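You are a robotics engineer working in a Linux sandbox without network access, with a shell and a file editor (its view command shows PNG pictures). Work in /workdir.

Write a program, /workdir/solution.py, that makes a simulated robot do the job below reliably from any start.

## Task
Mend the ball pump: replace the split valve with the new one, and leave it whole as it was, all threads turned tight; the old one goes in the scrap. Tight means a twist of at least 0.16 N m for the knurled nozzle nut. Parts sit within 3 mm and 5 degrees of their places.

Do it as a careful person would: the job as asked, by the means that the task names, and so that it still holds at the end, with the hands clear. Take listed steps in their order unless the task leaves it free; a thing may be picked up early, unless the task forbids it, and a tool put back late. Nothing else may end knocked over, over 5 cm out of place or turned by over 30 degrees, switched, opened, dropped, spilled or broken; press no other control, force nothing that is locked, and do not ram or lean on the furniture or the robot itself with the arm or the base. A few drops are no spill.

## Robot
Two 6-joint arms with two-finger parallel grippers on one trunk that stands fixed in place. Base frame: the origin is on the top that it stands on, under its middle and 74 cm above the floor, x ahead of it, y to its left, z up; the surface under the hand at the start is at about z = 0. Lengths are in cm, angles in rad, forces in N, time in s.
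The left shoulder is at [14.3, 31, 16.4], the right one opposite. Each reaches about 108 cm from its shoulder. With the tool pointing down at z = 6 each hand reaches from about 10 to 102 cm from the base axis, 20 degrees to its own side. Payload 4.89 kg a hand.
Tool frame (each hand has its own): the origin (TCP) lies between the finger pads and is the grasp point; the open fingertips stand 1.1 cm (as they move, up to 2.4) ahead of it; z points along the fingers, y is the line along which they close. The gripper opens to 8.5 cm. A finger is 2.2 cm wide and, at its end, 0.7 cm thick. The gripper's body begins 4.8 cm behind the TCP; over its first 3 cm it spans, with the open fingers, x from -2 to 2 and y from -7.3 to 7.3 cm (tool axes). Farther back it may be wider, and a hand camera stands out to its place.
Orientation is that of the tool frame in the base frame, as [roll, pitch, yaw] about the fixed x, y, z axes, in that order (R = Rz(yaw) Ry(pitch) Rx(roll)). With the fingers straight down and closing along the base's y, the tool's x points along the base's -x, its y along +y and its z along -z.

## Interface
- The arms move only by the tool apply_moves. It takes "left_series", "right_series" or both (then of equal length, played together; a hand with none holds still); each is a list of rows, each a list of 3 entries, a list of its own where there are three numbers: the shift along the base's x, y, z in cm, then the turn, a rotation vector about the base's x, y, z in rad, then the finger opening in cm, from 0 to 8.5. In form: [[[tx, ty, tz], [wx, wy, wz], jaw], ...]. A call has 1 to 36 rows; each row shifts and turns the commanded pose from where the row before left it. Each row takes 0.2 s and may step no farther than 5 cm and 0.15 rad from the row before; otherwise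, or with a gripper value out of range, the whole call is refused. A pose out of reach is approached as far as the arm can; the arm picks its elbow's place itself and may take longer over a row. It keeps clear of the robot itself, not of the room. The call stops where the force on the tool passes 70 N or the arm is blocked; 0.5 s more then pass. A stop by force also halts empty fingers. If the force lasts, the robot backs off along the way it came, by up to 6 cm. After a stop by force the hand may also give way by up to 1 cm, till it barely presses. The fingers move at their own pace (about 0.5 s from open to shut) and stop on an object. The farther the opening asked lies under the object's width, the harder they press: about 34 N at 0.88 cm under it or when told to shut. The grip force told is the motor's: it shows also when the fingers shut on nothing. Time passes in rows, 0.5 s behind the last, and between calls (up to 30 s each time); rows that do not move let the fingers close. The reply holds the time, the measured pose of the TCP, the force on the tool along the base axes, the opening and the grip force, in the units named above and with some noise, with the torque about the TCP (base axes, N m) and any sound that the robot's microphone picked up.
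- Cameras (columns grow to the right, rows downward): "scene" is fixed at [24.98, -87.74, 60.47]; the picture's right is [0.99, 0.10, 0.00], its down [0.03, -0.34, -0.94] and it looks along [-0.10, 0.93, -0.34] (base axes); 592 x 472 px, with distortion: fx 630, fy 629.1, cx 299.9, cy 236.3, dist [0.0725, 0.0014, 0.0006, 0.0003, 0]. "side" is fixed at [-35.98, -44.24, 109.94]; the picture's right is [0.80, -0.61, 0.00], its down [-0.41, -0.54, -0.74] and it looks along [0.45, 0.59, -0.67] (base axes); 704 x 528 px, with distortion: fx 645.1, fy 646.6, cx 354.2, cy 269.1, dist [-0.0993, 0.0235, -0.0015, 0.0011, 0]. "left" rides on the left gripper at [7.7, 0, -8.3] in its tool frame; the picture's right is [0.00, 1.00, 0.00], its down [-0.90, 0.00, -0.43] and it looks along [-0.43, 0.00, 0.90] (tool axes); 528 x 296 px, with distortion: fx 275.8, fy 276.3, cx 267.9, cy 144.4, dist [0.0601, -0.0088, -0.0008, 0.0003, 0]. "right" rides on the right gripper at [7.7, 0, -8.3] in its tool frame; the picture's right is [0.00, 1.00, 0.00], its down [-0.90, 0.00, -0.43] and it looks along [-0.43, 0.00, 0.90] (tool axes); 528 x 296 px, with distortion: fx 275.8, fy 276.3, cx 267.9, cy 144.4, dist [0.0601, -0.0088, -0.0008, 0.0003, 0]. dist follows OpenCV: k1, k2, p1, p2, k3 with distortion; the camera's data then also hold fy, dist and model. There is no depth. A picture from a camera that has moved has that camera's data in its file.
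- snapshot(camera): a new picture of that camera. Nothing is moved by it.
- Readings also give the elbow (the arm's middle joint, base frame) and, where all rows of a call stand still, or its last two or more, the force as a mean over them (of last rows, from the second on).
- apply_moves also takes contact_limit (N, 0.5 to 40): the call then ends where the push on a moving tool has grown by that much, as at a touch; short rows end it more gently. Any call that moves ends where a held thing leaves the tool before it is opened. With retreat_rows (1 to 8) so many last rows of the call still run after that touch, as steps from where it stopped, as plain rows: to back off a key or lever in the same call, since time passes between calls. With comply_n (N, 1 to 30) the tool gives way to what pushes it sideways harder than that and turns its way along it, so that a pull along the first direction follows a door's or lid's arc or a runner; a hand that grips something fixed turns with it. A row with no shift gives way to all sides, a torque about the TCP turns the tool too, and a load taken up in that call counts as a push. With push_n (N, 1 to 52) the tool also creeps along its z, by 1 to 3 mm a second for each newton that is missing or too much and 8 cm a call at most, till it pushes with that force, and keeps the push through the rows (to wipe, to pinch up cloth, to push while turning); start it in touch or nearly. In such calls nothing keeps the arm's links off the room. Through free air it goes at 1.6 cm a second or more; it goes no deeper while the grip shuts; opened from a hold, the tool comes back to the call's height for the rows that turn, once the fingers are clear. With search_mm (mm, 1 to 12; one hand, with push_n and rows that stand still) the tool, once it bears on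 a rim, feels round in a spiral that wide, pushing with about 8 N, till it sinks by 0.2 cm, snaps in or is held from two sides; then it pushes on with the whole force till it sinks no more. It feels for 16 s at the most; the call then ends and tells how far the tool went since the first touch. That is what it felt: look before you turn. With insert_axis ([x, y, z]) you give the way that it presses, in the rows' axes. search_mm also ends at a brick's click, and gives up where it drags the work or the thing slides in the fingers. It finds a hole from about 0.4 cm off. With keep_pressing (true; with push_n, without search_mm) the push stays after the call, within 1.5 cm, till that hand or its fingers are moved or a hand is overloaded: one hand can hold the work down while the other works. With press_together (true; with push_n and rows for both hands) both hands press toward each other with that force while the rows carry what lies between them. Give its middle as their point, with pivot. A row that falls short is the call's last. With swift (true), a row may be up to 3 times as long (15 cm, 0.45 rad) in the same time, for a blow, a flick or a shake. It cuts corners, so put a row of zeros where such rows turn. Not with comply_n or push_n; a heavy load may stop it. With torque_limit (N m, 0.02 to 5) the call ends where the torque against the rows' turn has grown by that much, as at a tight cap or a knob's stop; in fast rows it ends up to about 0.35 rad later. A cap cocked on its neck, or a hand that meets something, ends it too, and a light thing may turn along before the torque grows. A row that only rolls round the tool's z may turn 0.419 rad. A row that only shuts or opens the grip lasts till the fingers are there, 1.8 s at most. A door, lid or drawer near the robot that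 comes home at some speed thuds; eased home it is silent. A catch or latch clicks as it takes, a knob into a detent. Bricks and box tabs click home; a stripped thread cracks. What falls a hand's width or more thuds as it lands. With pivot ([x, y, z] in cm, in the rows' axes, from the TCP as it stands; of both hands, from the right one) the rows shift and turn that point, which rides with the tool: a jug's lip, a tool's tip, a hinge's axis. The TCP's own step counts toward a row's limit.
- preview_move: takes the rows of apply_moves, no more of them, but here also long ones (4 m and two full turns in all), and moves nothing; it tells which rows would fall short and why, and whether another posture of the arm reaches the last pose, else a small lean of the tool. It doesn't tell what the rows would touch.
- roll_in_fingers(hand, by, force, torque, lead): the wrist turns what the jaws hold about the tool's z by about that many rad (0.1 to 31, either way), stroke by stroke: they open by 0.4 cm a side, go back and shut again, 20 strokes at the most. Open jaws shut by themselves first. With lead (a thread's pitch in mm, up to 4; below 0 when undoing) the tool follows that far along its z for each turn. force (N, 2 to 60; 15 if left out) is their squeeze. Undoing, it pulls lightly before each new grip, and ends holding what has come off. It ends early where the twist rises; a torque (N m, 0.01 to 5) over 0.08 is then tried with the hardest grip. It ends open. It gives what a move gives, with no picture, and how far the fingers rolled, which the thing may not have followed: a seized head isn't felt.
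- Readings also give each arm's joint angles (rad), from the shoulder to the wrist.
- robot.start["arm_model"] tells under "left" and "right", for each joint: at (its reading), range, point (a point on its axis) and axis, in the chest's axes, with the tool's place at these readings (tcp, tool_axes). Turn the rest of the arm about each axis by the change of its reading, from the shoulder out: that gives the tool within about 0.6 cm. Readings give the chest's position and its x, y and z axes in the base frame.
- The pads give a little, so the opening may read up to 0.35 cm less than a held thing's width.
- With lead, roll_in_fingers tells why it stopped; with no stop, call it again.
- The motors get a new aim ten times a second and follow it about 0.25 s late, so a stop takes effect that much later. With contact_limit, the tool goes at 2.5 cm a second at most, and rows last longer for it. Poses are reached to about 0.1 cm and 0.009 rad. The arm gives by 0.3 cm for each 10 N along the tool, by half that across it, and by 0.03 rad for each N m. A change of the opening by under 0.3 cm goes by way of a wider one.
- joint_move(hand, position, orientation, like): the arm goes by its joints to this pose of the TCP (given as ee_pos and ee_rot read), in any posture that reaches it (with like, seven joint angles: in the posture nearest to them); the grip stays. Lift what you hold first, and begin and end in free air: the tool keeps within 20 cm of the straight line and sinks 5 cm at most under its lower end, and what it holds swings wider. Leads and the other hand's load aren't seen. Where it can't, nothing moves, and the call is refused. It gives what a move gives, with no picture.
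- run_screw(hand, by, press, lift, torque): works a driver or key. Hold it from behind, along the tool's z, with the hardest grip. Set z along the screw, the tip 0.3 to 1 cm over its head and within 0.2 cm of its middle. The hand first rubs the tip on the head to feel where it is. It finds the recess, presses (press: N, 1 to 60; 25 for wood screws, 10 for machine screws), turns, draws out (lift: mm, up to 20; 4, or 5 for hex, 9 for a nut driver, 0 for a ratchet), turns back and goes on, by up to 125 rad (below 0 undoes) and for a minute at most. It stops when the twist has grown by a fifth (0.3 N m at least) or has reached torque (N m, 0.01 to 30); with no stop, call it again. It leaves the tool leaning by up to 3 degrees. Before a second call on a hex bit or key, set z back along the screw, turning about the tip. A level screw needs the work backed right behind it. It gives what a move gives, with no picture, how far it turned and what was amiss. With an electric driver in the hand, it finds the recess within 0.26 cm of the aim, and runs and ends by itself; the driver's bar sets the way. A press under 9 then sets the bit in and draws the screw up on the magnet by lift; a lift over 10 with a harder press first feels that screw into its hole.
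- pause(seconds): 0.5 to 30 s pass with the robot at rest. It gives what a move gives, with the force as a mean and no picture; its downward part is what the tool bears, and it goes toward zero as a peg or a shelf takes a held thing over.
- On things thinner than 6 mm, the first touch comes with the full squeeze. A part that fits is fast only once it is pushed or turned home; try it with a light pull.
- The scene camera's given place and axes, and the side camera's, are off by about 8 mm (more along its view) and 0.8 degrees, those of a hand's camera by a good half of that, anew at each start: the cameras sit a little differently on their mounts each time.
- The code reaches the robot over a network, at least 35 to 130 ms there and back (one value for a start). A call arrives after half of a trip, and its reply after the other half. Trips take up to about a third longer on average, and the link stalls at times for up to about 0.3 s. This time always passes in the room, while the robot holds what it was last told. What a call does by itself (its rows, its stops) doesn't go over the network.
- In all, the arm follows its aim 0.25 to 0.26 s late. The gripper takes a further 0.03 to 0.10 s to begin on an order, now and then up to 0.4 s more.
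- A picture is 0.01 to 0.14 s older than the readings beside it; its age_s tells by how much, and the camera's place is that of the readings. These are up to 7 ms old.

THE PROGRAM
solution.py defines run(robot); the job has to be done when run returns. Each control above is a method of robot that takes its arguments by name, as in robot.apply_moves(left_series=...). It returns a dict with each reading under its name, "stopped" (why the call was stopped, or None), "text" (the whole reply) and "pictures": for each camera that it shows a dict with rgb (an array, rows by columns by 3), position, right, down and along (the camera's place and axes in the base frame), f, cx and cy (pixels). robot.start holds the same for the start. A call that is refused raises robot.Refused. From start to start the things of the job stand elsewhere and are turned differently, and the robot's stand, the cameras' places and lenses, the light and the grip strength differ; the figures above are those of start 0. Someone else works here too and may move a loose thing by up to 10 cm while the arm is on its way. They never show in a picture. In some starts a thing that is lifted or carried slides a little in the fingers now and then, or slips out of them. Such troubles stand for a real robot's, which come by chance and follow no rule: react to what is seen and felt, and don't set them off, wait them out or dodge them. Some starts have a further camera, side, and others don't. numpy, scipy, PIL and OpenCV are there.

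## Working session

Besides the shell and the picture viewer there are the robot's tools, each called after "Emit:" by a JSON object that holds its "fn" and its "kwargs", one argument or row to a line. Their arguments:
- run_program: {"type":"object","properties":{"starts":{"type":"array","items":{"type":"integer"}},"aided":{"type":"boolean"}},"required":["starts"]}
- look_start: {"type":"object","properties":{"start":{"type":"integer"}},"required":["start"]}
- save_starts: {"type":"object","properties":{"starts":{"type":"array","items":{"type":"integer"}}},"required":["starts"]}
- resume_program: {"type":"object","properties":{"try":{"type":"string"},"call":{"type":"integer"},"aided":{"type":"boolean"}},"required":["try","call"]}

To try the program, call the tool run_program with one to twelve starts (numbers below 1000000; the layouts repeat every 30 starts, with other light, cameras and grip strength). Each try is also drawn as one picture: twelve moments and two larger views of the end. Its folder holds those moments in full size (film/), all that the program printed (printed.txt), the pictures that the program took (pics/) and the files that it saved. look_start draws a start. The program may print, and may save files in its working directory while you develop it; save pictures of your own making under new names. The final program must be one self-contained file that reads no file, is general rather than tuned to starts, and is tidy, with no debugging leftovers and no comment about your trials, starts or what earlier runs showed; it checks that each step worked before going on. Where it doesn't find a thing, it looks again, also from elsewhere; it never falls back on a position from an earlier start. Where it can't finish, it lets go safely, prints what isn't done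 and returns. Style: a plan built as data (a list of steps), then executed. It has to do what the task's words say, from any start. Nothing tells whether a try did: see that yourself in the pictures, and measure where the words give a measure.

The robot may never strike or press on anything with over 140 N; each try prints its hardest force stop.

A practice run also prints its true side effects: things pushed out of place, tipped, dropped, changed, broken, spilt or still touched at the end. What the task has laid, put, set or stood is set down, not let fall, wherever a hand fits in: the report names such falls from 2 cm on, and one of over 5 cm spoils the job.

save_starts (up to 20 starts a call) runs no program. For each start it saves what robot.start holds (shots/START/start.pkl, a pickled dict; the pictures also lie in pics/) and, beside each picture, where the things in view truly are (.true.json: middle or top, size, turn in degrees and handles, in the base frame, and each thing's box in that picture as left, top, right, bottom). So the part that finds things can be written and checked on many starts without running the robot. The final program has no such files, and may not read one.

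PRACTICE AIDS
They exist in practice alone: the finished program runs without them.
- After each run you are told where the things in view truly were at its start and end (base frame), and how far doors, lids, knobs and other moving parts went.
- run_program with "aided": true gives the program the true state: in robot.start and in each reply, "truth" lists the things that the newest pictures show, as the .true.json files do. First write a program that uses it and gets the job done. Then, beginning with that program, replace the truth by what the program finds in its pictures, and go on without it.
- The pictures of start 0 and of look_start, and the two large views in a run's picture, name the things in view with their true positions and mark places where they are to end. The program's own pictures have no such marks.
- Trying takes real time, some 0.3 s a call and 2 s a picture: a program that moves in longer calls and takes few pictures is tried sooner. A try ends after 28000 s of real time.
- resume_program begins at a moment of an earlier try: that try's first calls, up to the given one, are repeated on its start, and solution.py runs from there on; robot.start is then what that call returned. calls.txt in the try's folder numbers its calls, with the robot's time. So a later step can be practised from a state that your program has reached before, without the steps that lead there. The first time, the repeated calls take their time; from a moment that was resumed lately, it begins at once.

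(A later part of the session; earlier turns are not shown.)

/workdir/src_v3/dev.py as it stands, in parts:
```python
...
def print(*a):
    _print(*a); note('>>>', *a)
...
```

View /workdir/v/s206_1.png

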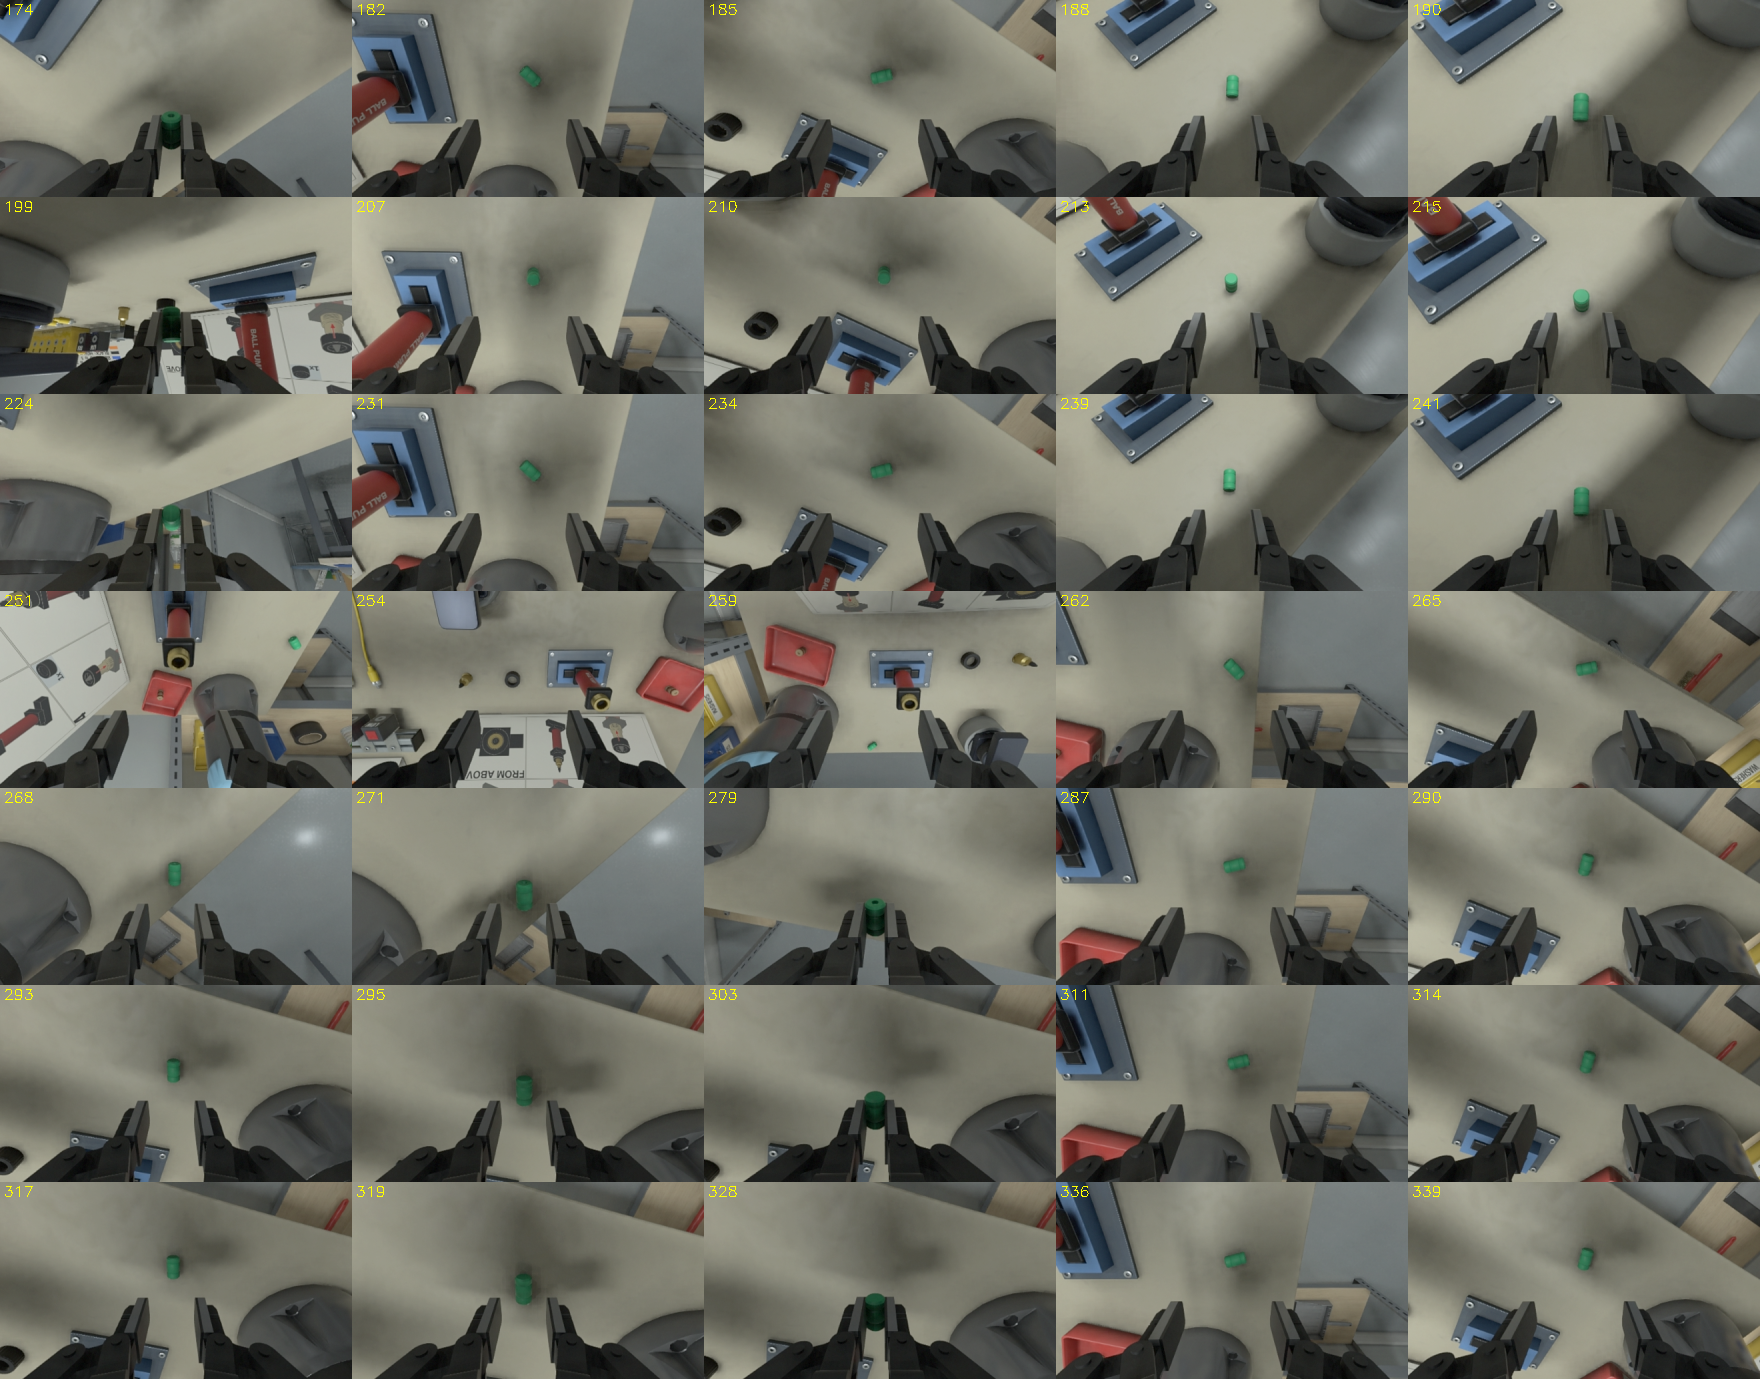

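View /workdir/v/s206_2.png

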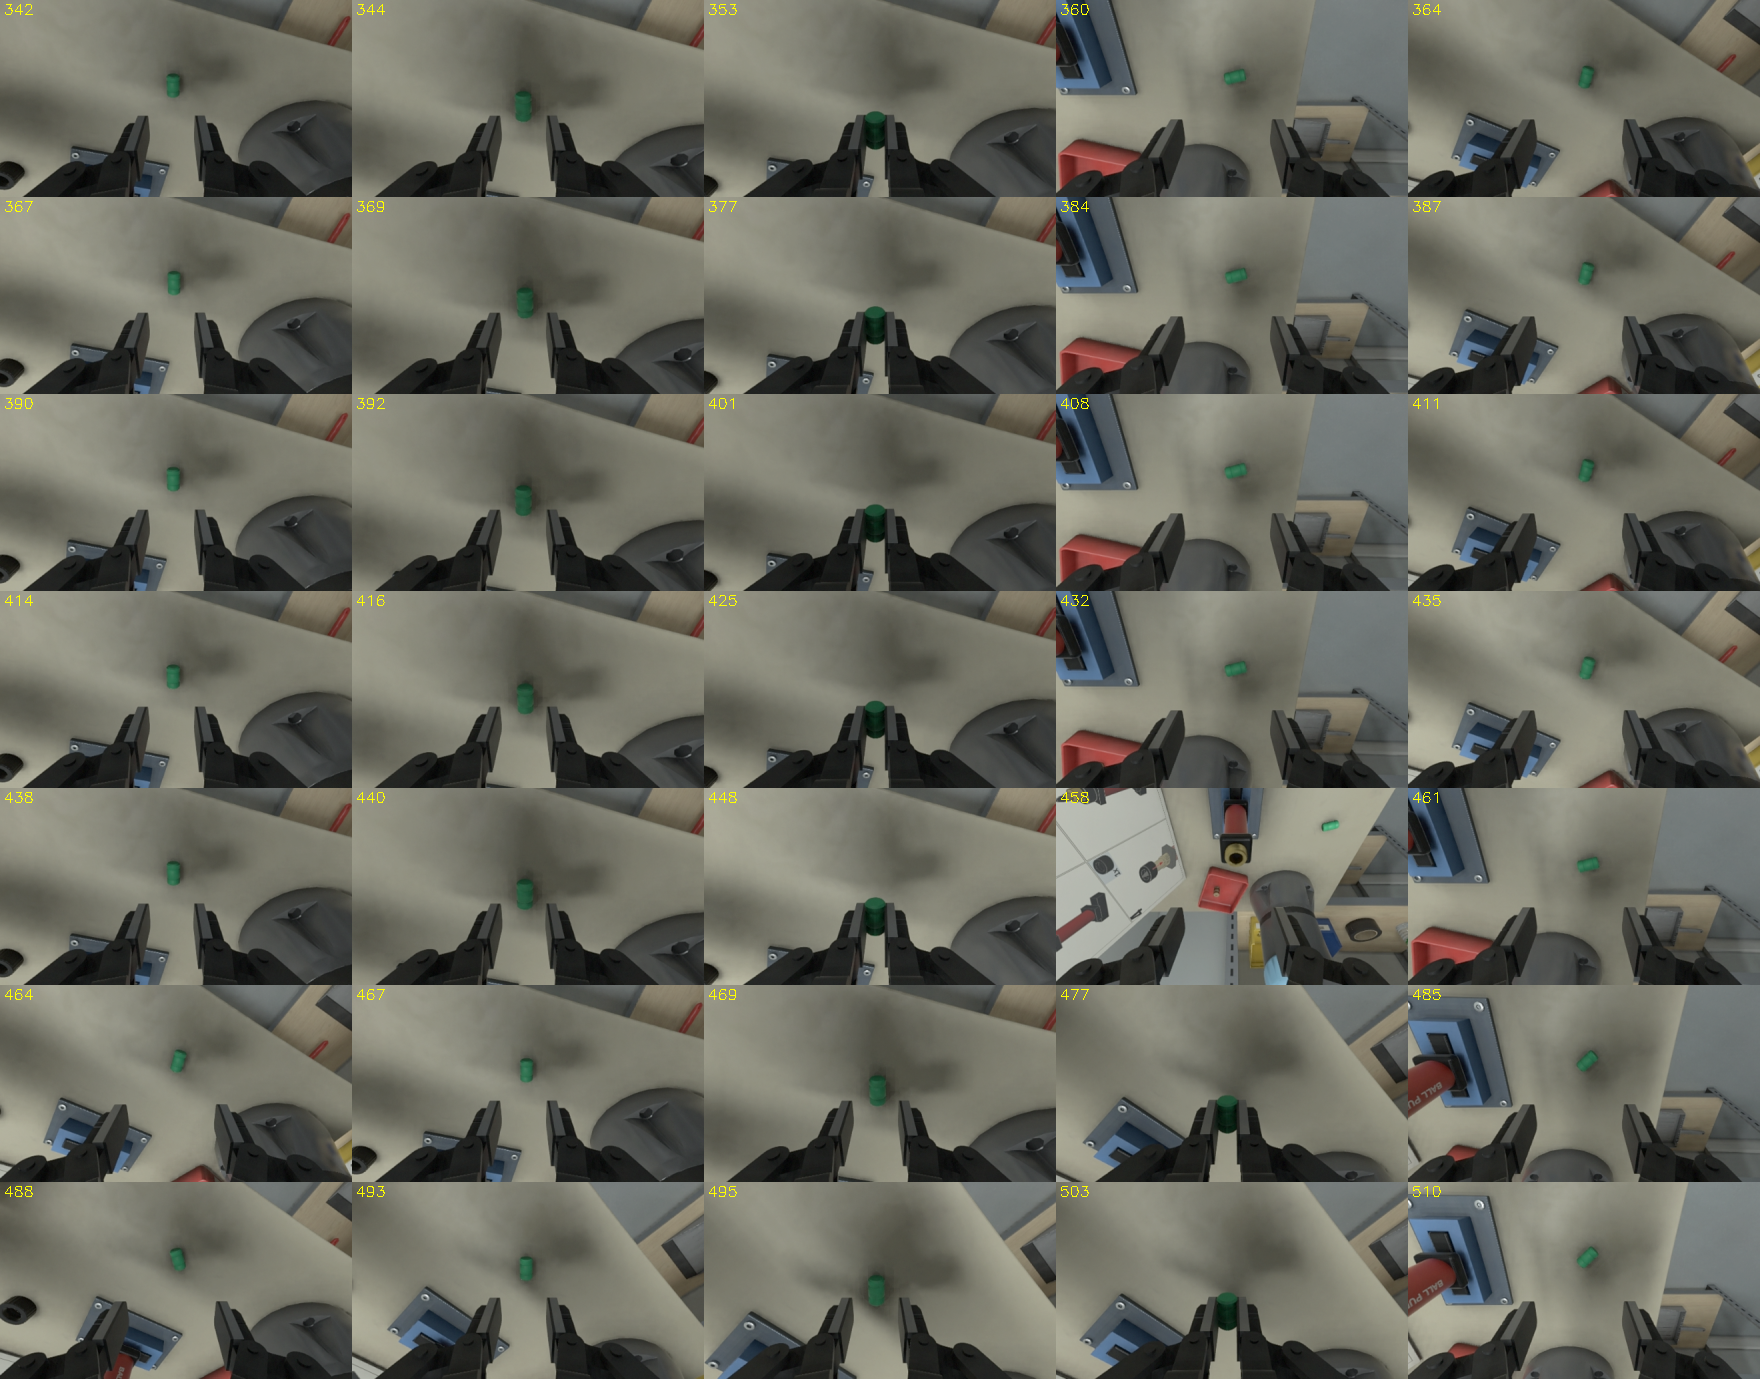

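View /workdir/v/s206_3.png

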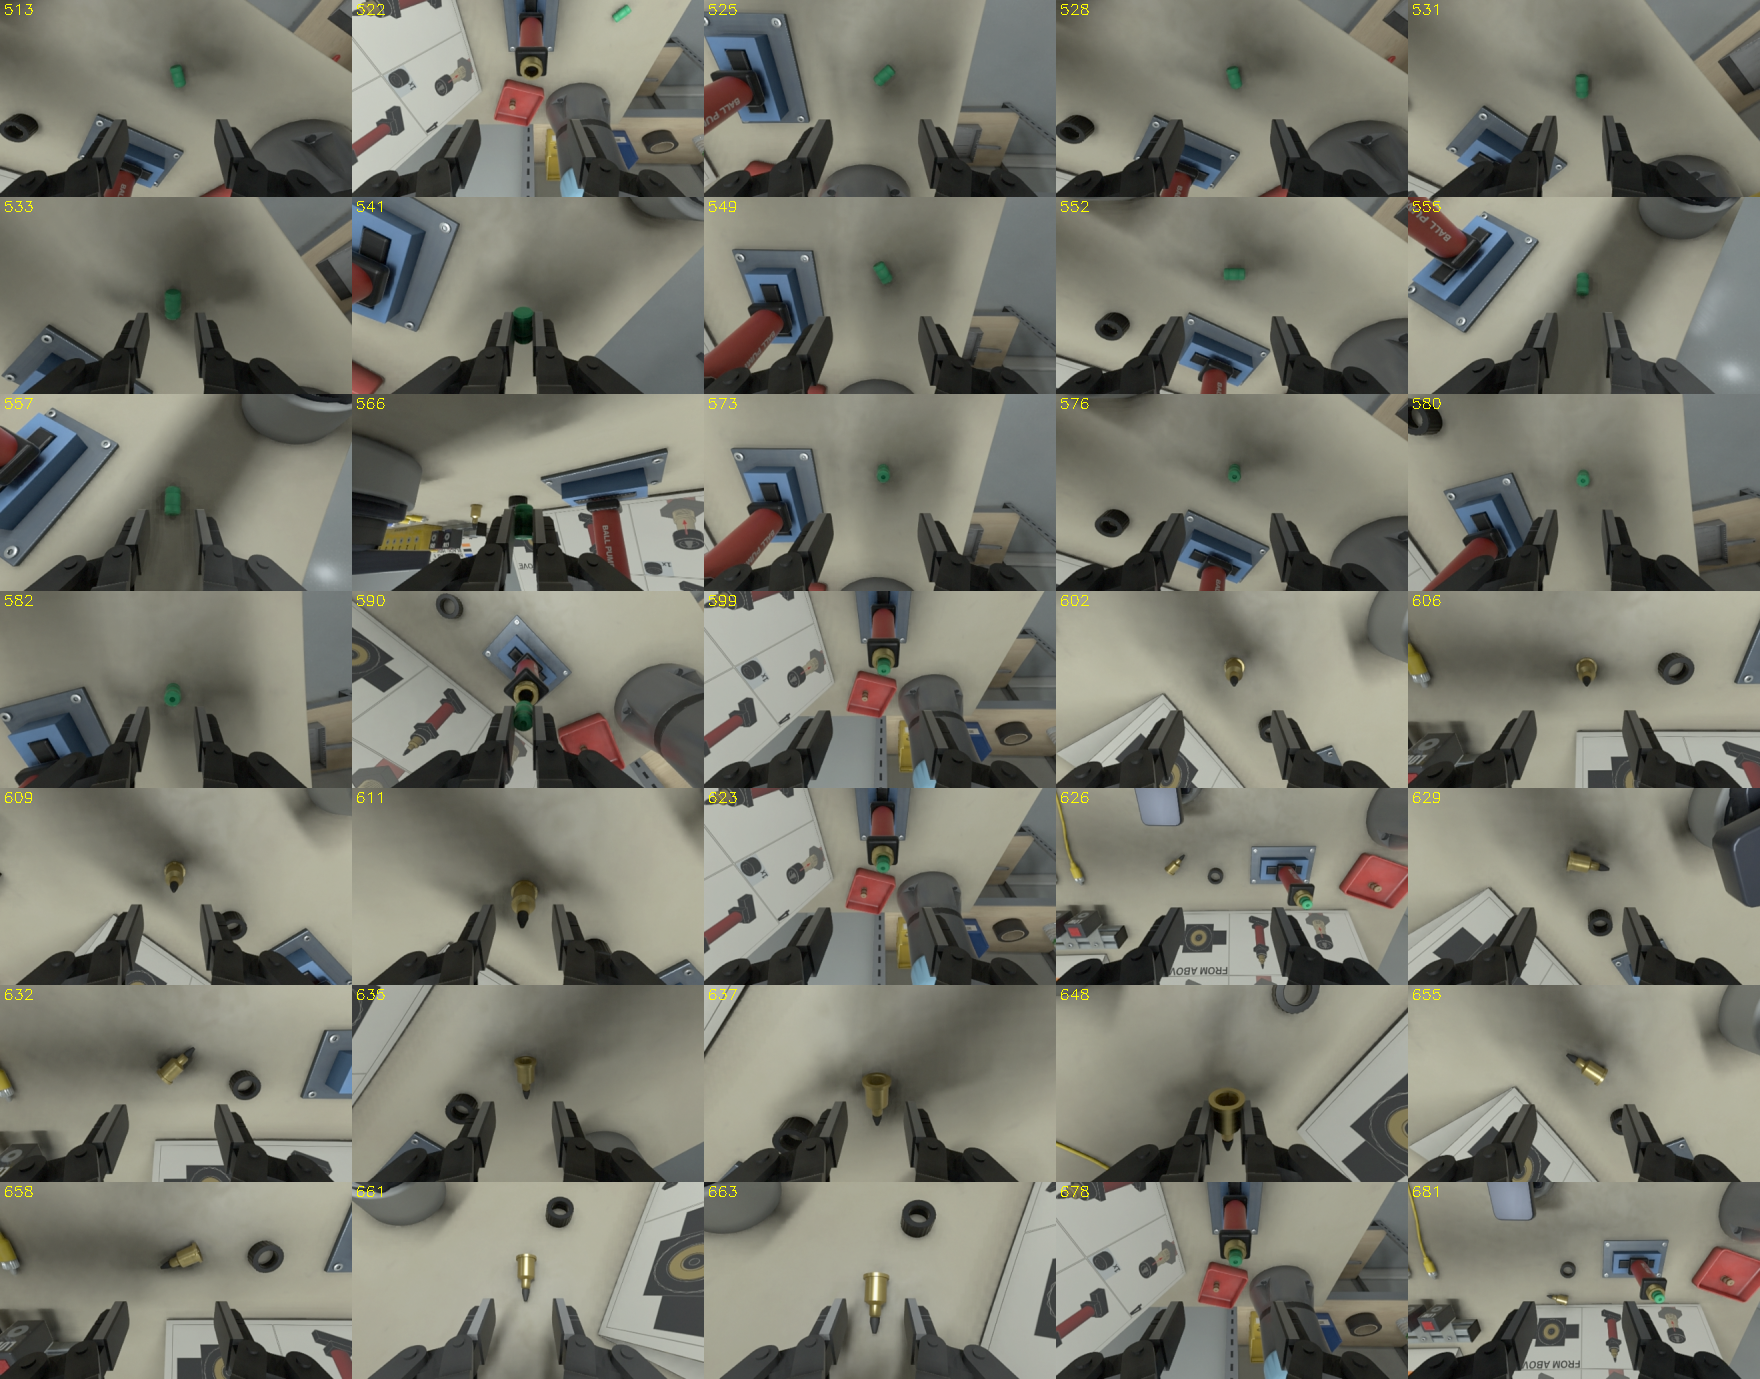

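```bash
cd /workdir && for f in t20.py t21.py t22.py logs.py ed.py; do echo "== $f"; cat $f; done; sed -n 440,470p runs/027_start206/calls.txt | tr '\n' ';'
```

```text
== t20.py
from lib import *
ims=[]
for s in (1,7,5,3):
    A=load(f'runs/022_start{s}'); mount=A[10]['mount']
    V=[]
    for l in A:
        l['mount']=mount; V.append(newview(l))
    c=A[10]['bench']['plate'][0]
    n=[i for i,l in enumerate(A) if 'survey' in l['tag']]
    for idx in (n,range(len(A))):
        bare=sum(V[i].from_above(V[i].likeness('table')*~V[i].hidden,c,0,60,0.5)>0.5 for i in idx)
        im=cv2.cvtColor(np.clip(bare*100,0,200).astype(np.uint8),cv2.COLOR_GRAY2BGR); im=cv2.resize(im,None,fx=1.3,fy=1.3)
        cv2.circle(im,(156,156),int(26*2.6),(0,0,255)); ims.append(im)
    if s==1:
        P=points_in_space([V[i] for i in (2,3,29,50,56,57,58,64,65,66,67)]); P=P[(P[:,1]<-12)&(P[:,0]<42)&(P[:,2]>1.5)]
        print(P[np.argsort(-P[:,2])][:30]); print(P[np.argsort(-P[:,1])][:10])
montage(ims,4,'v/a.png',None,['']*len(ims))
== t21.py
import sys
from lib import *
rng=np.random.default_rng(0)
res=Counter()
def touching(part,place,fl,blocks):
    pts=part.outline(place); pts=pts[pts[:,2]>fl+0.3]
    return gap(np.column_stack([pts,0*pts[:,0]]),blocks)<0
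for s in (1,7,5,3,6,11,9,15):
    L=load(f'runs/022_start{s}'); w=Work.__new__(Work); w.bench=b=newbench(L[12]); b.stack=[]; w.held=None
    for l in L[:5]: l['mount']=L[10]['mount']
    b.covered,b.clutter=map_table([newview(l) for l in L[:5]],b.pump); blocks=b.obstacles()
    n=0
    while n<24:
        part=[NEW_VALVE,NOZZLE,NUT][n%3]
        p=at_height(b.pump[:2]+rng.normal(0,12,2),0); yaw=rng.uniform(0,6.28); fl=b.floor(p)
        if p[0]<-6 or p[1]>49 or (b.leaflet and (p-b.leaflet[0])@level(b.leaflet[1])>0) or touching(part,part.lying(p,yaw,fl),fl,blocks): continue
        for k in range(100):   # roll till it touches
            q=p+0.1*level(yaw+np.pi/2)
            if touching(part,part.lying(q,yaw,fl),fl,blocks): break
            p=q
        else: continue
        if b.floor(p)!=fl or p[0]<-6 or p[1]>49: continue
        n+=1; place=part.lying(p,yaw,fl); t=time.time(); r='-'
        for cost,extra,way in sorted(ways_to_grasp(part,place),key=lambda q:q[0]):
            pose=grasp(part,place,*way); jaw=part.widths(place.axis@pose[1])[1]+0.8+extra
            if w.room_for(Option(0,[backed(pose,8),pose],jaw),blocks)>0.25:
                r='plain' if extra==0 and not any(way[2:]) else 'fine'; break
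        res[r]+=1
        d=[k.distance(p+UP*(fl+0.7)+np.zeros((1,3)))[0] for k in blocks]
        if r=='-': print(s,part.name,p[:2],'%.1f'%yaw,'floor',fl,'near',np.argsort(d)[:2],np.sort(d)[:2],'%.1fs'%(time.time()-t))
print(res)
== t22.py
from lib import *
import glob,sys
TN={'split valve':OLD_VALVE,'valve':NEW_VALVE,'pump nozzle':NOZZLE,'knurled nozzle nut':NUT}
for d in sorted(glob.glob('runs/023_*')):
    L=load(d)[:60]; out=[]
    for i in range(len(L)-1):
        if not all('look_closely' in L[k]['tag'] for k in (i,i+1)) or not L[i]['truth']: continue
        v0,v1=newview(L[i]),newview(L[i+1]); b=newbench(L[i]); aim=v1.on_level(v1.camera.centre+[0,-27.6],1.2)[0]
        T=[t for t in L[i+1]['truth'] if t['name'] in TN and apart(t['centre'],aim)<2.5 and t['centre'][2]<8]
        if not T: continue
        t=min(T,key=lambda t:apart(t['centre'],aim)); part=TN[t['name']]
        S=[max(sight_part(v,b,part,np.array(t['centre']),5),key=lambda s:s[0],default=(0,None)) for v in (v0,v1)]
        if min(s[0] for s in S)<0.45: continue
        p=agreed_place(part,(v0,S[0][1]),(v1,S[1][1]))
        e=part.middle(p)-t['centre'] if p else None
        out.append('%s'%('None' if p is None else '%.2f'%np.linalg.norm(e)+('^' if p is not S[1][1] else '')))
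    print(d,*out,flush=True)
== logs.py
import pickle,glob,numpy as np
np.set_printoptions(precision=2,suppress=True,linewidth=200)
DIRS=sorted(glob.glob('/workdir/runs/01[23]_*'))
NAME={'nut':'knurled nozzle nut','nozzle':'pump nozzle','old':'split valve','new':'valve'}
def load(d): return sum([pickle.load(open(f,'rb')) for f in sorted(glob.glob(d+'/log*.pkl'))],[])
== ed.py
T,V,J,M,D='src/things.py','src/vision.py','src/job.py','src/motion.py','src/dev.py'
def sub(path,a,b):
    s=open(path).read(); assert s.count(a)==1,(path,s.count(a),a); open(path,'w').write(s.replace(a,b))
def between(path,a,b,new):
    s=open(path).read(); i=s.index(a); j=s.index(b,i); open(path,'w').write(s[:i]+new+s[j:])
440 849.1 s apply_moves;441 849.3 s preview_move;442 852.4 s apply_moves;443 852.5 s snapshot;444 852.9 s preview_move;445 856.2 s apply_moves;446 856.3 s snapshot;447 856.9 s preview_move;448 857.0 s preview_move;449 857.2 s preview_move;450 858.8 s apply_moves;451 859.0 s snapshot;452 860.5 s apply_moves;453 860.6 s snapshot;454 861.7 s apply_moves;455 863.6 s apply_moves;456 865.0 s apply_moves;457 866.0 s apply_moves;458 867.7 s apply_moves;459 869.6 s preview_move;460 871.1 s apply_moves;461 871.2 s snapshot;462 872.7 s apply_moves;463 875.8 s apply_moves;464 877.2 s apply_moves;465 879.3 s apply_moves;466 879.5 s preview_move;467 882.6 s apply_moves;468 882.7 s snapshot;469 883.1 s preview_move;470 886.3 s apply_moves;
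```

```bash
cd /workdir && cat flip.py; echo ======; cat drop.py; echo =====; ls runs | tr '\n' ' '; sed -n 1,60p runs/028_start206/out.txt | cut -c1-200
```

```text
# forces the turn-over paths: the program is told once that a part is upside down
_sd = shows_dimple; _n_lies = [0]
def shows_dimple(view, place):
    r = _sd(view, place)
    if FLIP_VALVE and _W[0].scrapped and _n_lies[0] < 2:
        _n_lies[0] += 1; return False
    return r
_seat = Work.seat; _lied = []
def _seat2(work, part):
    if part is NUT and FLIP_NUT and not _lied:
        _lied.append(1); work.bench.loose[NUT] = NUT.reversed(work.bench.loose[NUT])
    _seat(work, part)
PLAN[:] = [s._replace(action=_wrap('STEP ' + s.task, _seat2, 9, True)) if s.task == 'put the nut back' else s for s in PLAN]
FLIP_VALVE = FLIP_NUT = True
def measure(work):
    h = work.hand
    work.reach_on_pump(NUT); h.set_jaw(0)
    base = work.robot.pause(seconds=1)['right_ft_torque'][2]; y0 = yaw_of(h.pose[1][:, 0]); out = []
    for k in range(22):
        r = work.robot.apply_moves(right_series=[[[0, 0, 0], [0, 0, 0.006 if k < 14 else 0.03], 0]] + [[[0, 0, 0], [0, 0, 0], 0]] * 3); h.reply = r
        out.append('%.3f:%.2f' % (yaw_of(h.pose[1][:, 0]) - y0, r['right_ft_torque'][2] - base))
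    note('BREAKAWAY', *out); h.aim = h.pose; work.let_go()
def experiment(robot):
    _run(robot)
    if _W[0].tight: measure(_W[0])
======
_go = Work.go; _dropped = []; _rng = []
def _dropping_go(self, goal):
    if not _rng: _rng.append(np.random.default_rng(int(self.robot.start['pictures']['right']['rgb'].sum()) + DROP_SEED))
    rng = _rng[0]
    if self.held and self.held not in _dropped and len(_dropped) < 2 and rng.random() < DROP_P[self.held.name]:
        _dropped.append(self.held); poses = [self.hand.aim] + self.route(goal)[:36]
        k = int(rng.integers(1, len(poses) - 1)); rows = as_rows(poses[:k + 4], self.hand.jaw)
        for r in rows[k:]: r[2] = self.held.width + 2
        note('DROP', self.held.name, poses[k][0]); self.hand.reply = self.robot.apply_moves(right_series=rows); self.hand.aim = self.hand.pose
        self.hand.set_jaw(self.hand.jaw); self.confirm(); part, self.held = self.held, None
        raise Setback('test drop')
    _go(self, goal)
Work.go = _dropping_go
DROP_SEED = 1; DROP_P = {'nozzle nut': 0.35, 'nozzle': 0.4, 'split valve': 0.05, 'new valve': 0.5}
=====
003_start0 004_start0 005_start0 006_start0 007_start0 008_start0 009_start0 010_start0 011_start3 011_start4 011_start8 012_start11 012_start14 012_start3 012_start4 012_start6 012_start8 013_start1 013_start10 013_start12 013_start13 013_start15 013_start16 013_start17 013_start18 013_start2 013_start5 013_start7 013_start9 014_start0 014_start17 014_start4 015_start0 016_start0 016_start19 016_start20 016_start21 016_start22 016_start23 016_start24 016_start25 016_start26 016_start27 016_start28 016_start29 017_start0 017_start18 017_start20 017_start21 017_start22 017_start25 017_start3 017_start8 018_start0 018_start11 018_start21 018_start3 018_start4 018_start8 019_start0 019_start11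 019_start20 019_start3 019_start4 019_start8 020_start1 020_start10 020_start12 020_start13 020_start14 020_start16 020_start2 020_start5 020_start6 020_start7 020_start8 020_start9 021_start7 022_start1 022_start11 022_start14 022_start15 022_start17 022_start3 022_start4 022_start5 022_start6 022_start7 022_start8 022_start9 023_start1 023_start18 023_start19 023_start20 023_start21 023_start22 023_start23 023_start24 023_start25 023_start26 023_start27 023_start7 024_start23 025_start130 025_start131 025_start132 025_start133 025_start134 025_start135 025_start136 025_start137 025_start138 025_start139 025_start140 025_start141 026_start23 027_start202 027_start203 027_start204 027_start205 027_start206 027_start207 027_start208 027_start209 027_start210 027_start211 027_start212 027_start213 028_start206    0.0 STEP move the left arm out of the way
   6.1 STEP find the pump, the new valve and the scrap tray
  32.7   PIC 0 survey<g [20.01 17.92 39.97] | new valve [11.7, 5.2, 1.2] t0
  32.7   find_plate  -> [[16.83 19.31  0.  ], 1.58] (0.1s)
  35.8   PIC 1 survey<g [11.63 19.44 31.49] | new valve [11.7, 5.2, 1.2] t0
  40.8   PIC 2 survey<g [16.81  9.   31.27] | new valve [11.7, 5.2, 1.2] t0
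  45.4   PIC 3 survey<g [22.03 19.31 31.42] | new valve [11.7, 5.2, 1.2] t0
  49.0   PIC 4 survey<g [17.03 19.74 31.95] | new valve [11.7, 5.2, 1.2] t0
  49.0   calibrate [[, #], [, #], [, #], [, #]] [16.83 19.31  0.  ] 1.58 -> [[17.01 19.93  0.  ], 1.57, 0.10] (0.0s)
  49.0   find_leaflet [17.01 19.93  0.  ] -> [[28.09 17.07  0.  ], 0.01, 58.11] (0.1s)
  49.0   choose cost 0.00 heading -3.14 lean 0.15 jaw 6.0 room 4.1
  54.3   PIC 5 look_at<survey [22.38 20.42 18.86] | new valve [11.7, 5.2, 1.2] t0
  54.3   choose cost 0.00 heading 1.57 lean 0.25 jaw 6.0 room 5.8
  59.4   PIC 6 look_at<survey [17.61 12.62 18.11] | new valve [11.7, 5.2, 1.2] t0
  59.4   choose cost 0.00 heading 0.00 lean 0.15 jaw 6.0 room 4.1
  64.8   PIC 7 look_at<survey [11.71 19.38 18.75] | new valve [11.7, 5.2, 1.2] t0
  64.8   calibrate [[, #], [, #], [, #], [, #]] [17.01 19.93  0.  ] 1.57 -> [[17.01 19.94  0.  ], 1.57, 0.14] (0.1s)
  64.8   inspect
  64.8     choose cost 0.00 heading 1.57 lean 0.35 jaw 6.0 room 6.7
  70.7     PIC 8 look_at<inspect [17.53 17.98 24.76] | new valve [11.7, 5.2, 1.2] t0
  70.7     sight_pump  [split valve, nozzle, nozzle nut] -> [[17.03 20.08  0.  ], -0.12, 0.91305655] (0.7s)
  70.7   find_tray  -> [[20.25 40.21  0.  ], 1.22] (0.0s)
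  70.7     sight_part  new valve [17.03 20.08  0.  ] 36 -> [[0.38481247, Place([11.64  5.16  0.  ] [0. 0. 1.])]] (0.2s)
  70.7     sight_part  new valve [17.03 20.08  0.  ] 36 -> [[0.58896554, Place([11.77  5.08  0.  ] [0. 0. 1.])]] (0.2s)
  70.7     sight_part  new valve [17.03 20.08  0.  ] 36 -> [[0.7571046, Place([11.62  5.31  0.  ] [0. 0. 1.])]] (0.1s)
  70.7     sight_part  new valve [17.03 20.08  0.  ] 36 -> [[0.5688575, Place([11.55  5.11  0.  ] [0. 0. 1.])]] (0.2s)
  70.7   leads_in  new valve 36 -> [Place([11.62  5.31  0.  ] [0. 0. 1.]), Place([11.77  5.08  0.  ] [0. 0. 1.]), Place([11.55  5.11  0.  ] [0. 0. 1.]), Place([11.64  5.16  0.  ] [0. 0. 1.])] (0.8s)
  70.7   find new valve
  70.7     choose cost 0.00 heading 1.05 lean 0.02 jaw 6.0 room 3.6
  76.4     PIC 9 look_at<look_closely [12.21  5.35 12.17] | new valve [11.7, 5.2, 1.2] t0
  76.4     sight_part  new valve [11.62  5.31  1.2 ] 12 -> [[0.86536086, Place([11.75  5.33  0.  ] [0. 0. 1.])]] (0.2s)
  76.4     choose cost 0.81 heading -3.67 lean 0.02 jaw 6.0 room 2.3
  81.5     PIC 10 look_at<look_closely [11.79  5.87 12.03] | new valve [11.7, 5.2, 1.2] t0
  81.5     sight_part  new valve [11.75  5.33  1.2 ] 12 -> [[0.86832607, Place([11.6   5.31  0.  ] [0. 0. 1.])]] (0.2s)
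  81.5     shows_dimple Place([11.75  5.33  0.  ] [0. 0. 1.]) -> True (0.0s)
  81.5 STEP unscrew the nut and set it aside
  81.5   take_off nozzle nut
  81.5     choose cost 0.00 heading 1.31 lean -0.00 jaw 5.0 room 0.8
  87.0     PIC 11 reach_on_pump<take_off [17.08 20.07 20.99] | new valve [11.7, 5.2, 1.2] t0
  87.0     sight_pump  [split valve, nozzle, nozzle nut] -> [[17.08 20.12  0.  ], -0.13, 0.74610764] (0.5s)
  90.9     unscrew
 103.3       roll -0.297 [17.02 20.16 16.53] 5.03 it turns too hard, or the strokes slip, at about 0.31 N m
 115.8       roll 0.035 [17.04 20.16 16.53] 5.03 the twist at the wrist rose to the torque asked for
 127.6       roll -0.14 [17.03 20.17 16.57] 5.03 it turns too hard, or the strokes slip, at about 0.31 N m
 139.7       roll 0.035 [17.06 20.18 16.63] 5.03 the twist at the wrist rose to the torque asked for
 191.1       roll -12.008 [17.   19.93 17.02] 5.03 
 233.3       roll -12.008 [16.97 19.86 17.47] 5.01 
 242.0       PIC 12 unscrew<g [17.07 20.1  17.73] | new valve [11.7, 5.2, 1.2] t0
 242.0       nozzle_lift  -> -0.07 (0.1s)
 243.5       hold nozzle nut [-0.01  0.    2.55] lean 0.00 w 3.25 err [-0.13 -0.04 -0.08]
 245.6   set_down
 245.6     choose cost 0.00 heading 1.05 lean 0.00 jaw 5.0 room 3.2
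 250.7     PIC 13 check_hold<g [19.02  5.94  8.47] | new valve [11.7, 5.2, 1.2] t0 | nozzle nut [19.0, 5.8, 6.8] t1
 250.7     hold nozzle nut [-0.01  0.    2.55] lean 0.00 w 3.25 err [-0.15  0.06 -0.02]
 250.7     is_bare [19.01  5.94  0.  ] [#] -> True (0.0s)
 250.7     lower [19.    5.93  2.55] #
 255.4       touch True [19.03  5.96  2.61] foot [19.03  5.98  0.06]
 255.4       let_go
 258.9   inspect
 258.9     choose cost 0.00 heading 1.57 lean 0.35 jaw 6.0 room 6.7
```

```bash
cd /workdir && for d in runs/02[0-8]_*; do [ -f $d/out.txt ] && echo "$(basename $d): $(awk '/ unscrew$/{f=1} f&&/ roll /{printf "%s%s ", $3, (/too hard/?"H":(/rose/?"T":""))} f&&/hold|set_down|>>>/{f=0; printf "| "}' $d/out.txt)"; done; grep -h "too hard" runs/02*/out.txt | sed 's/.*it turns/it turns/' | sort | uniq -c; grep -h " roll " runs/02*/out.txt | sed 's/.*\] [0-9.]* //' | sed 's/[0-9.]\+/N/g' | sort | uniq -c
```

```text
020_start1: -12.008 -12.008 | 
020_start10: -12.008 -12.008 | 
020_start12: -12.008 -12.008 | 
020_start13: -12.008 -12.008 | 
020_start14: -12.008 -12.008 | 
020_start16: -0.314H -12.008 -12.008 | 
020_start2: -12.008 -12.008 | 
020_start5: -12.008 -12.008 | 
020_start6: -12.008 -12.008 | 
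020_start7: -12.008 -12.008 | -0.297H -0.524H -0.524H -0.524H -0.471H -0.524H | -0.297H -0.524H -0.524H -0.524H -0.262H -0.297H | -0.401H -0.419H -0.262H -0.314H -0.489H -0.524H | -0.401H -0.419H -0.157H -0.419H -0.489H -0.367H | -0.297H -0.419H -0.157H -0.401H -0.506H -0.367H | 
020_start8: -12.008 -12.008 | 
020_start9: -12.008 -12.008 | 
021_start7: 
022_start1: -12.008 -12.008 | 
022_start11: -12.008 -12.008 | 
022_start14: -12.008 -12.008 | 
022_start15: -12.008 -12.008 | 
022_start17: -12.008 -12.008 | 
022_start3: -12.008 -12.008 | 
022_start4: -12.008 -12.008 | 
022_start5: -12.008 -12.008 | 
022_start6: -12.008 -12.008 | 
022_start7: -12.008 -12.008 | 
022_start8: -12.008 -12.008 | 
022_start9: -12.008 -12.008 | 
023_start1: -12.008 -12.008 | 
023_start18: -12.008 -12.008 | 
023_start19: -12.008 -12.008 | 
023_start20: -12.008 -12.008 | 
023_start21: -12.008 -12.008 | 
023_start22: -12.008 -12.008 | 
023_start23: -12.008 -12.008 | 
023_start24: -12.008 -12.008 | 
023_start25: -12.008 -12.008 | 
023_start26: -12.008 -12.008 | 
023_start27: -12.008 -12.008 | 
023_start7: -12.008 -12.008 | 
024_start23: 
025_start130: -12.008 -12.008 | 
025_start131: -12.008 -12.008 | 
025_start132: -12.008 -12.008 | 
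025_start133: -12.008 -12.008 | 
025_start134: -12.008 -12.008 | 
025_start135: -12.008 -12.008 | 
025_start136: -12.008 -12.008 | 
025_start137: -12.008 -12.008 | 
025_start138: -12.008 -12.008 | 
025_start139: -12.008 -12.008 | 
025_start140: -12.008 -12.008 | 
025_start141: -12.008 -12.008 | 
026_start23: 
028_start206: -0.297H 0.035T -0.14H 0.035T -12.008 -12.008 | 
      2 it turns too hard, or the strokes slip, at about 0.31 N m
      1 it turns too hard, or the strokes slip, at about 0.32 N m
      1 it turns too hard, or the strokes slip, at about 0.60 N m
      1 it turns too hard, or the strokes slip, at about 0.67 N m
      1 it turns too hard, or the strokes slip, at about 0.71 N m
      1 it turns too hard, or the strokes slip, at about 0.74 N m
      1 it turns too hard, or the strokes slip, at about 0.75 N m
      2 it turns too hard, or the strokes slip, at about 0.76 N m
      2 it turns too hard, or the strokes slip, at about 0.77 N m
      4 it turns too hard, or the strokes slip, at about 0.78 N m
      3 it turns too hard, or the strokes slip, at about 0.79 N m
      7 it turns too hard, or the strokes slip, at about 0.80 N m
      3 it turns too hard, or the strokes slip, at about 0.81 N m
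      2 it turns too hard, or the strokes slip, at about 0.82 N m
      2 it turns too hard, or the strokes slip, at about 0.83 N m
    141 
     33 it turns too hard, or the strokes slip, at about N N m
     43 the twist at the wrist rose to the torque asked for
```

```bash
cd /workdir && grep -n roll_in runs/028_start206/calls.txt | head -8; grep -n roll_in runs/020_start16/calls.txt | head -4; grep -n roll_in runs/027_start2*/calls.txt | awk -F: '{print $1}' | uniq -c; cat > solution.py <<'E'
def run(robot):
    for k in range(3):
        r = robot.roll_in_fingers(hand='right', by=-3, force=30, torque=0.5)
        print(k, r['clock'], r['fingers rolled'], r['stopped'], r['right_ee_pos'], r['right_width'])
    print(r['text'][-700:])
E
```

```text
40:40 103.3 s roll_in_fingers
41:41 115.8 s roll_in_fingers
42:42 127.6 s roll_in_fingers
43:43 139.7 s roll_in_fingers
44:44 191.1 s roll_in_fingers
45:45 233.3 s roll_in_fingers
265:265 659.8 s roll_in_fingers
266:266 697.1 s roll_in_fingers
40:40 96.7 s roll_in_fingers
41:41 148.6 s roll_in_fingers
42:42 190.2 s roll_in_fingers
227:227 521.5 s roll_in_fingers
      4 runs/027_start202/calls.txt
      4 runs/027_start203/calls.txt
      4 runs/027_start204/calls.txt
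      4 runs/027_start205/calls.txt
      6 runs/027_start206/calls.txt
      4 runs/027_start207/calls.txt
      4 runs/027_start208/calls.txt
      4 runs/027_start209/calls.txt
      4 runs/027_start210/calls.txt
      4 runs/027_start211/calls.txt
      4 runs/027_start212/calls.txt
      4 runs/027_start213/calls.txt
```

Emit:
{"fn": "resume_program", "kwargs": {
  "try": "runs/028_start206",
  "call": 39
}}

```text
start 206: the program ran to its end; ended at 148 s after 3 calls; force stops 0; side effects: none; picture: runs/029_start206/film.png
truly, at the start (base frame, cm): valve middle [11.7, 5.2, 1.2], turned 85.0 degrees; pump nozzle middle [17.0, 20.0, 17.3], turned -90.0 degrees; knurled nozzle nut middle [17.0, 20.0, 14.8], turned -90.0 degrees; wiring chart middle [51.4, -45.0, 13.3], turned -90.0 degrees; insulating tape middle [53.0, -12.0, 1.0], turned -90.0 degrees
truly, at the end (base frame, cm): valve middle [11.7, 5.2, 1.2], turned 85.0 degrees; pump nozzle middle [17.0, 20.0, 17.3], turned -90.0 degrees; knurled nozzle nut middle [17.0, 20.0, 15.0], turned 66.0 degrees; scrap top [20.2, 40.1, 0.4], turned -109.0 degrees; pump body middle [17.0, 20.0, 7.9], turned -90.0 degrees; leaflet middle [37.9, 15.6, 13.3], turned -89.0 degrees; scrap tray middle [20.2, 40.1, 1.4], turned -109.0 degrees
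0 108.4 -3.002 None [17.06, 20.08, 16.6] 5.05
1 124.9 -3.002 None [17.02, 20.03, 16.72] 5.05
2 147.5 -3.002 None [17.04, 19.97, 16.92] 5.05

left_force: [0.3, -0.3, 0.1]
left_mean force: [-0.19, -0.15, 0.03]
left_ft_torque: [0.0, -0.03, -0.02]
left_width: 8.53
left_grasp_force: 0.1
left_joint angles: [2.602, 0.157, 0.0, 0.89, 1.045, 1.569, -0.651]
left_elbow: [0.07, 39.17, 58.51]
right_ee_pos: [17.04, 19.97, 16.92]
right_ee_rot: [-3.14, 0.009, -0.148]
right_force: [-0.1, -0.3, 0.6]
right_mean force: [0.03, 0.15, 0.14]
right_ft_torque: [0.0, -0.01, 0.02]
right_width: 5.05
right_grasp_force: 0.0
right_joint angles: [1.176, 0.367, 0.0, 1.597, 1.962, 1.562, -1.817]
right_elbow: [11.09, -27.52, 55.7]
chest position: [-0.01, -0.01, 16.41]
chest axes: [[1.0, 0.0, 0.0], [0.0, 1.0, 0.0], [0.0, 0.0, 1.0]]
fingers rolled: -3.002
strokes: 3
```

```bash
cd /workdir && cat > solution.py <<'E'
def run(robot):
    for k in range(3):
        r = robot.roll_in_fingers(hand='right', by=-3, force=30)
        print(k, r['clock'], r['fingers rolled'], r['stopped'], r['right_ee_pos'], r['right_width'])
E
```

```text
(no output)
```

Emit:
{"fn": "resume_program", "kwargs": {
  "try": "runs/028_start206",
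  "call": 39
}}

```text
start 206: the program ran to its end; ended at 136 s after 3 calls; force stops 0; side effects: none; picture: runs/030_start206/film.png
truly, at the start (base frame, cm): valve middle [11.7, 5.2, 1.2], turned 85.0 degrees; pump nozzle middle [17.0, 20.0, 17.3], turned -90.0 degrees; knurled nozzle nut middle [17.0, 20.0, 14.8], turned -90.0 degrees; wiring chart middle [51.4, -45.0, 13.3], turned -90.0 degrees; insulating tape middle [53.0, -12.0, 1.0], turned -90.0 degrees
truly, at the end (base frame, cm): valve middle [11.7, 5.2, 1.2], turned 85.0 degrees; pump nozzle middle [17.0, 20.0, 17.3], turned -90.0 degrees; knurled nozzle nut middle [17.0, 20.0, 15.0], turned -88.0 degrees; scrap top [20.2, 40.1, 0.4], turned -109.0 degrees; pump body middle [17.0, 20.0, 7.9], turned -90.0 degrees; leaflet middle [37.9, 15.6, 13.3], turned -89.0 degrees; scrap tray middle [20.2, 40.1, 1.4], turned -109.0 degrees
0 103.3 -0.297 it turns too hard, or the strokes slip, at about 0.31 N m [17.0, 20.19, 16.54] 5.04
1 120.0 -3.002 None [17.07, 20.03, 16.66] 5.04
2 135.7 -3.002 None [17.08, 20.01, 16.77] 5.04
```

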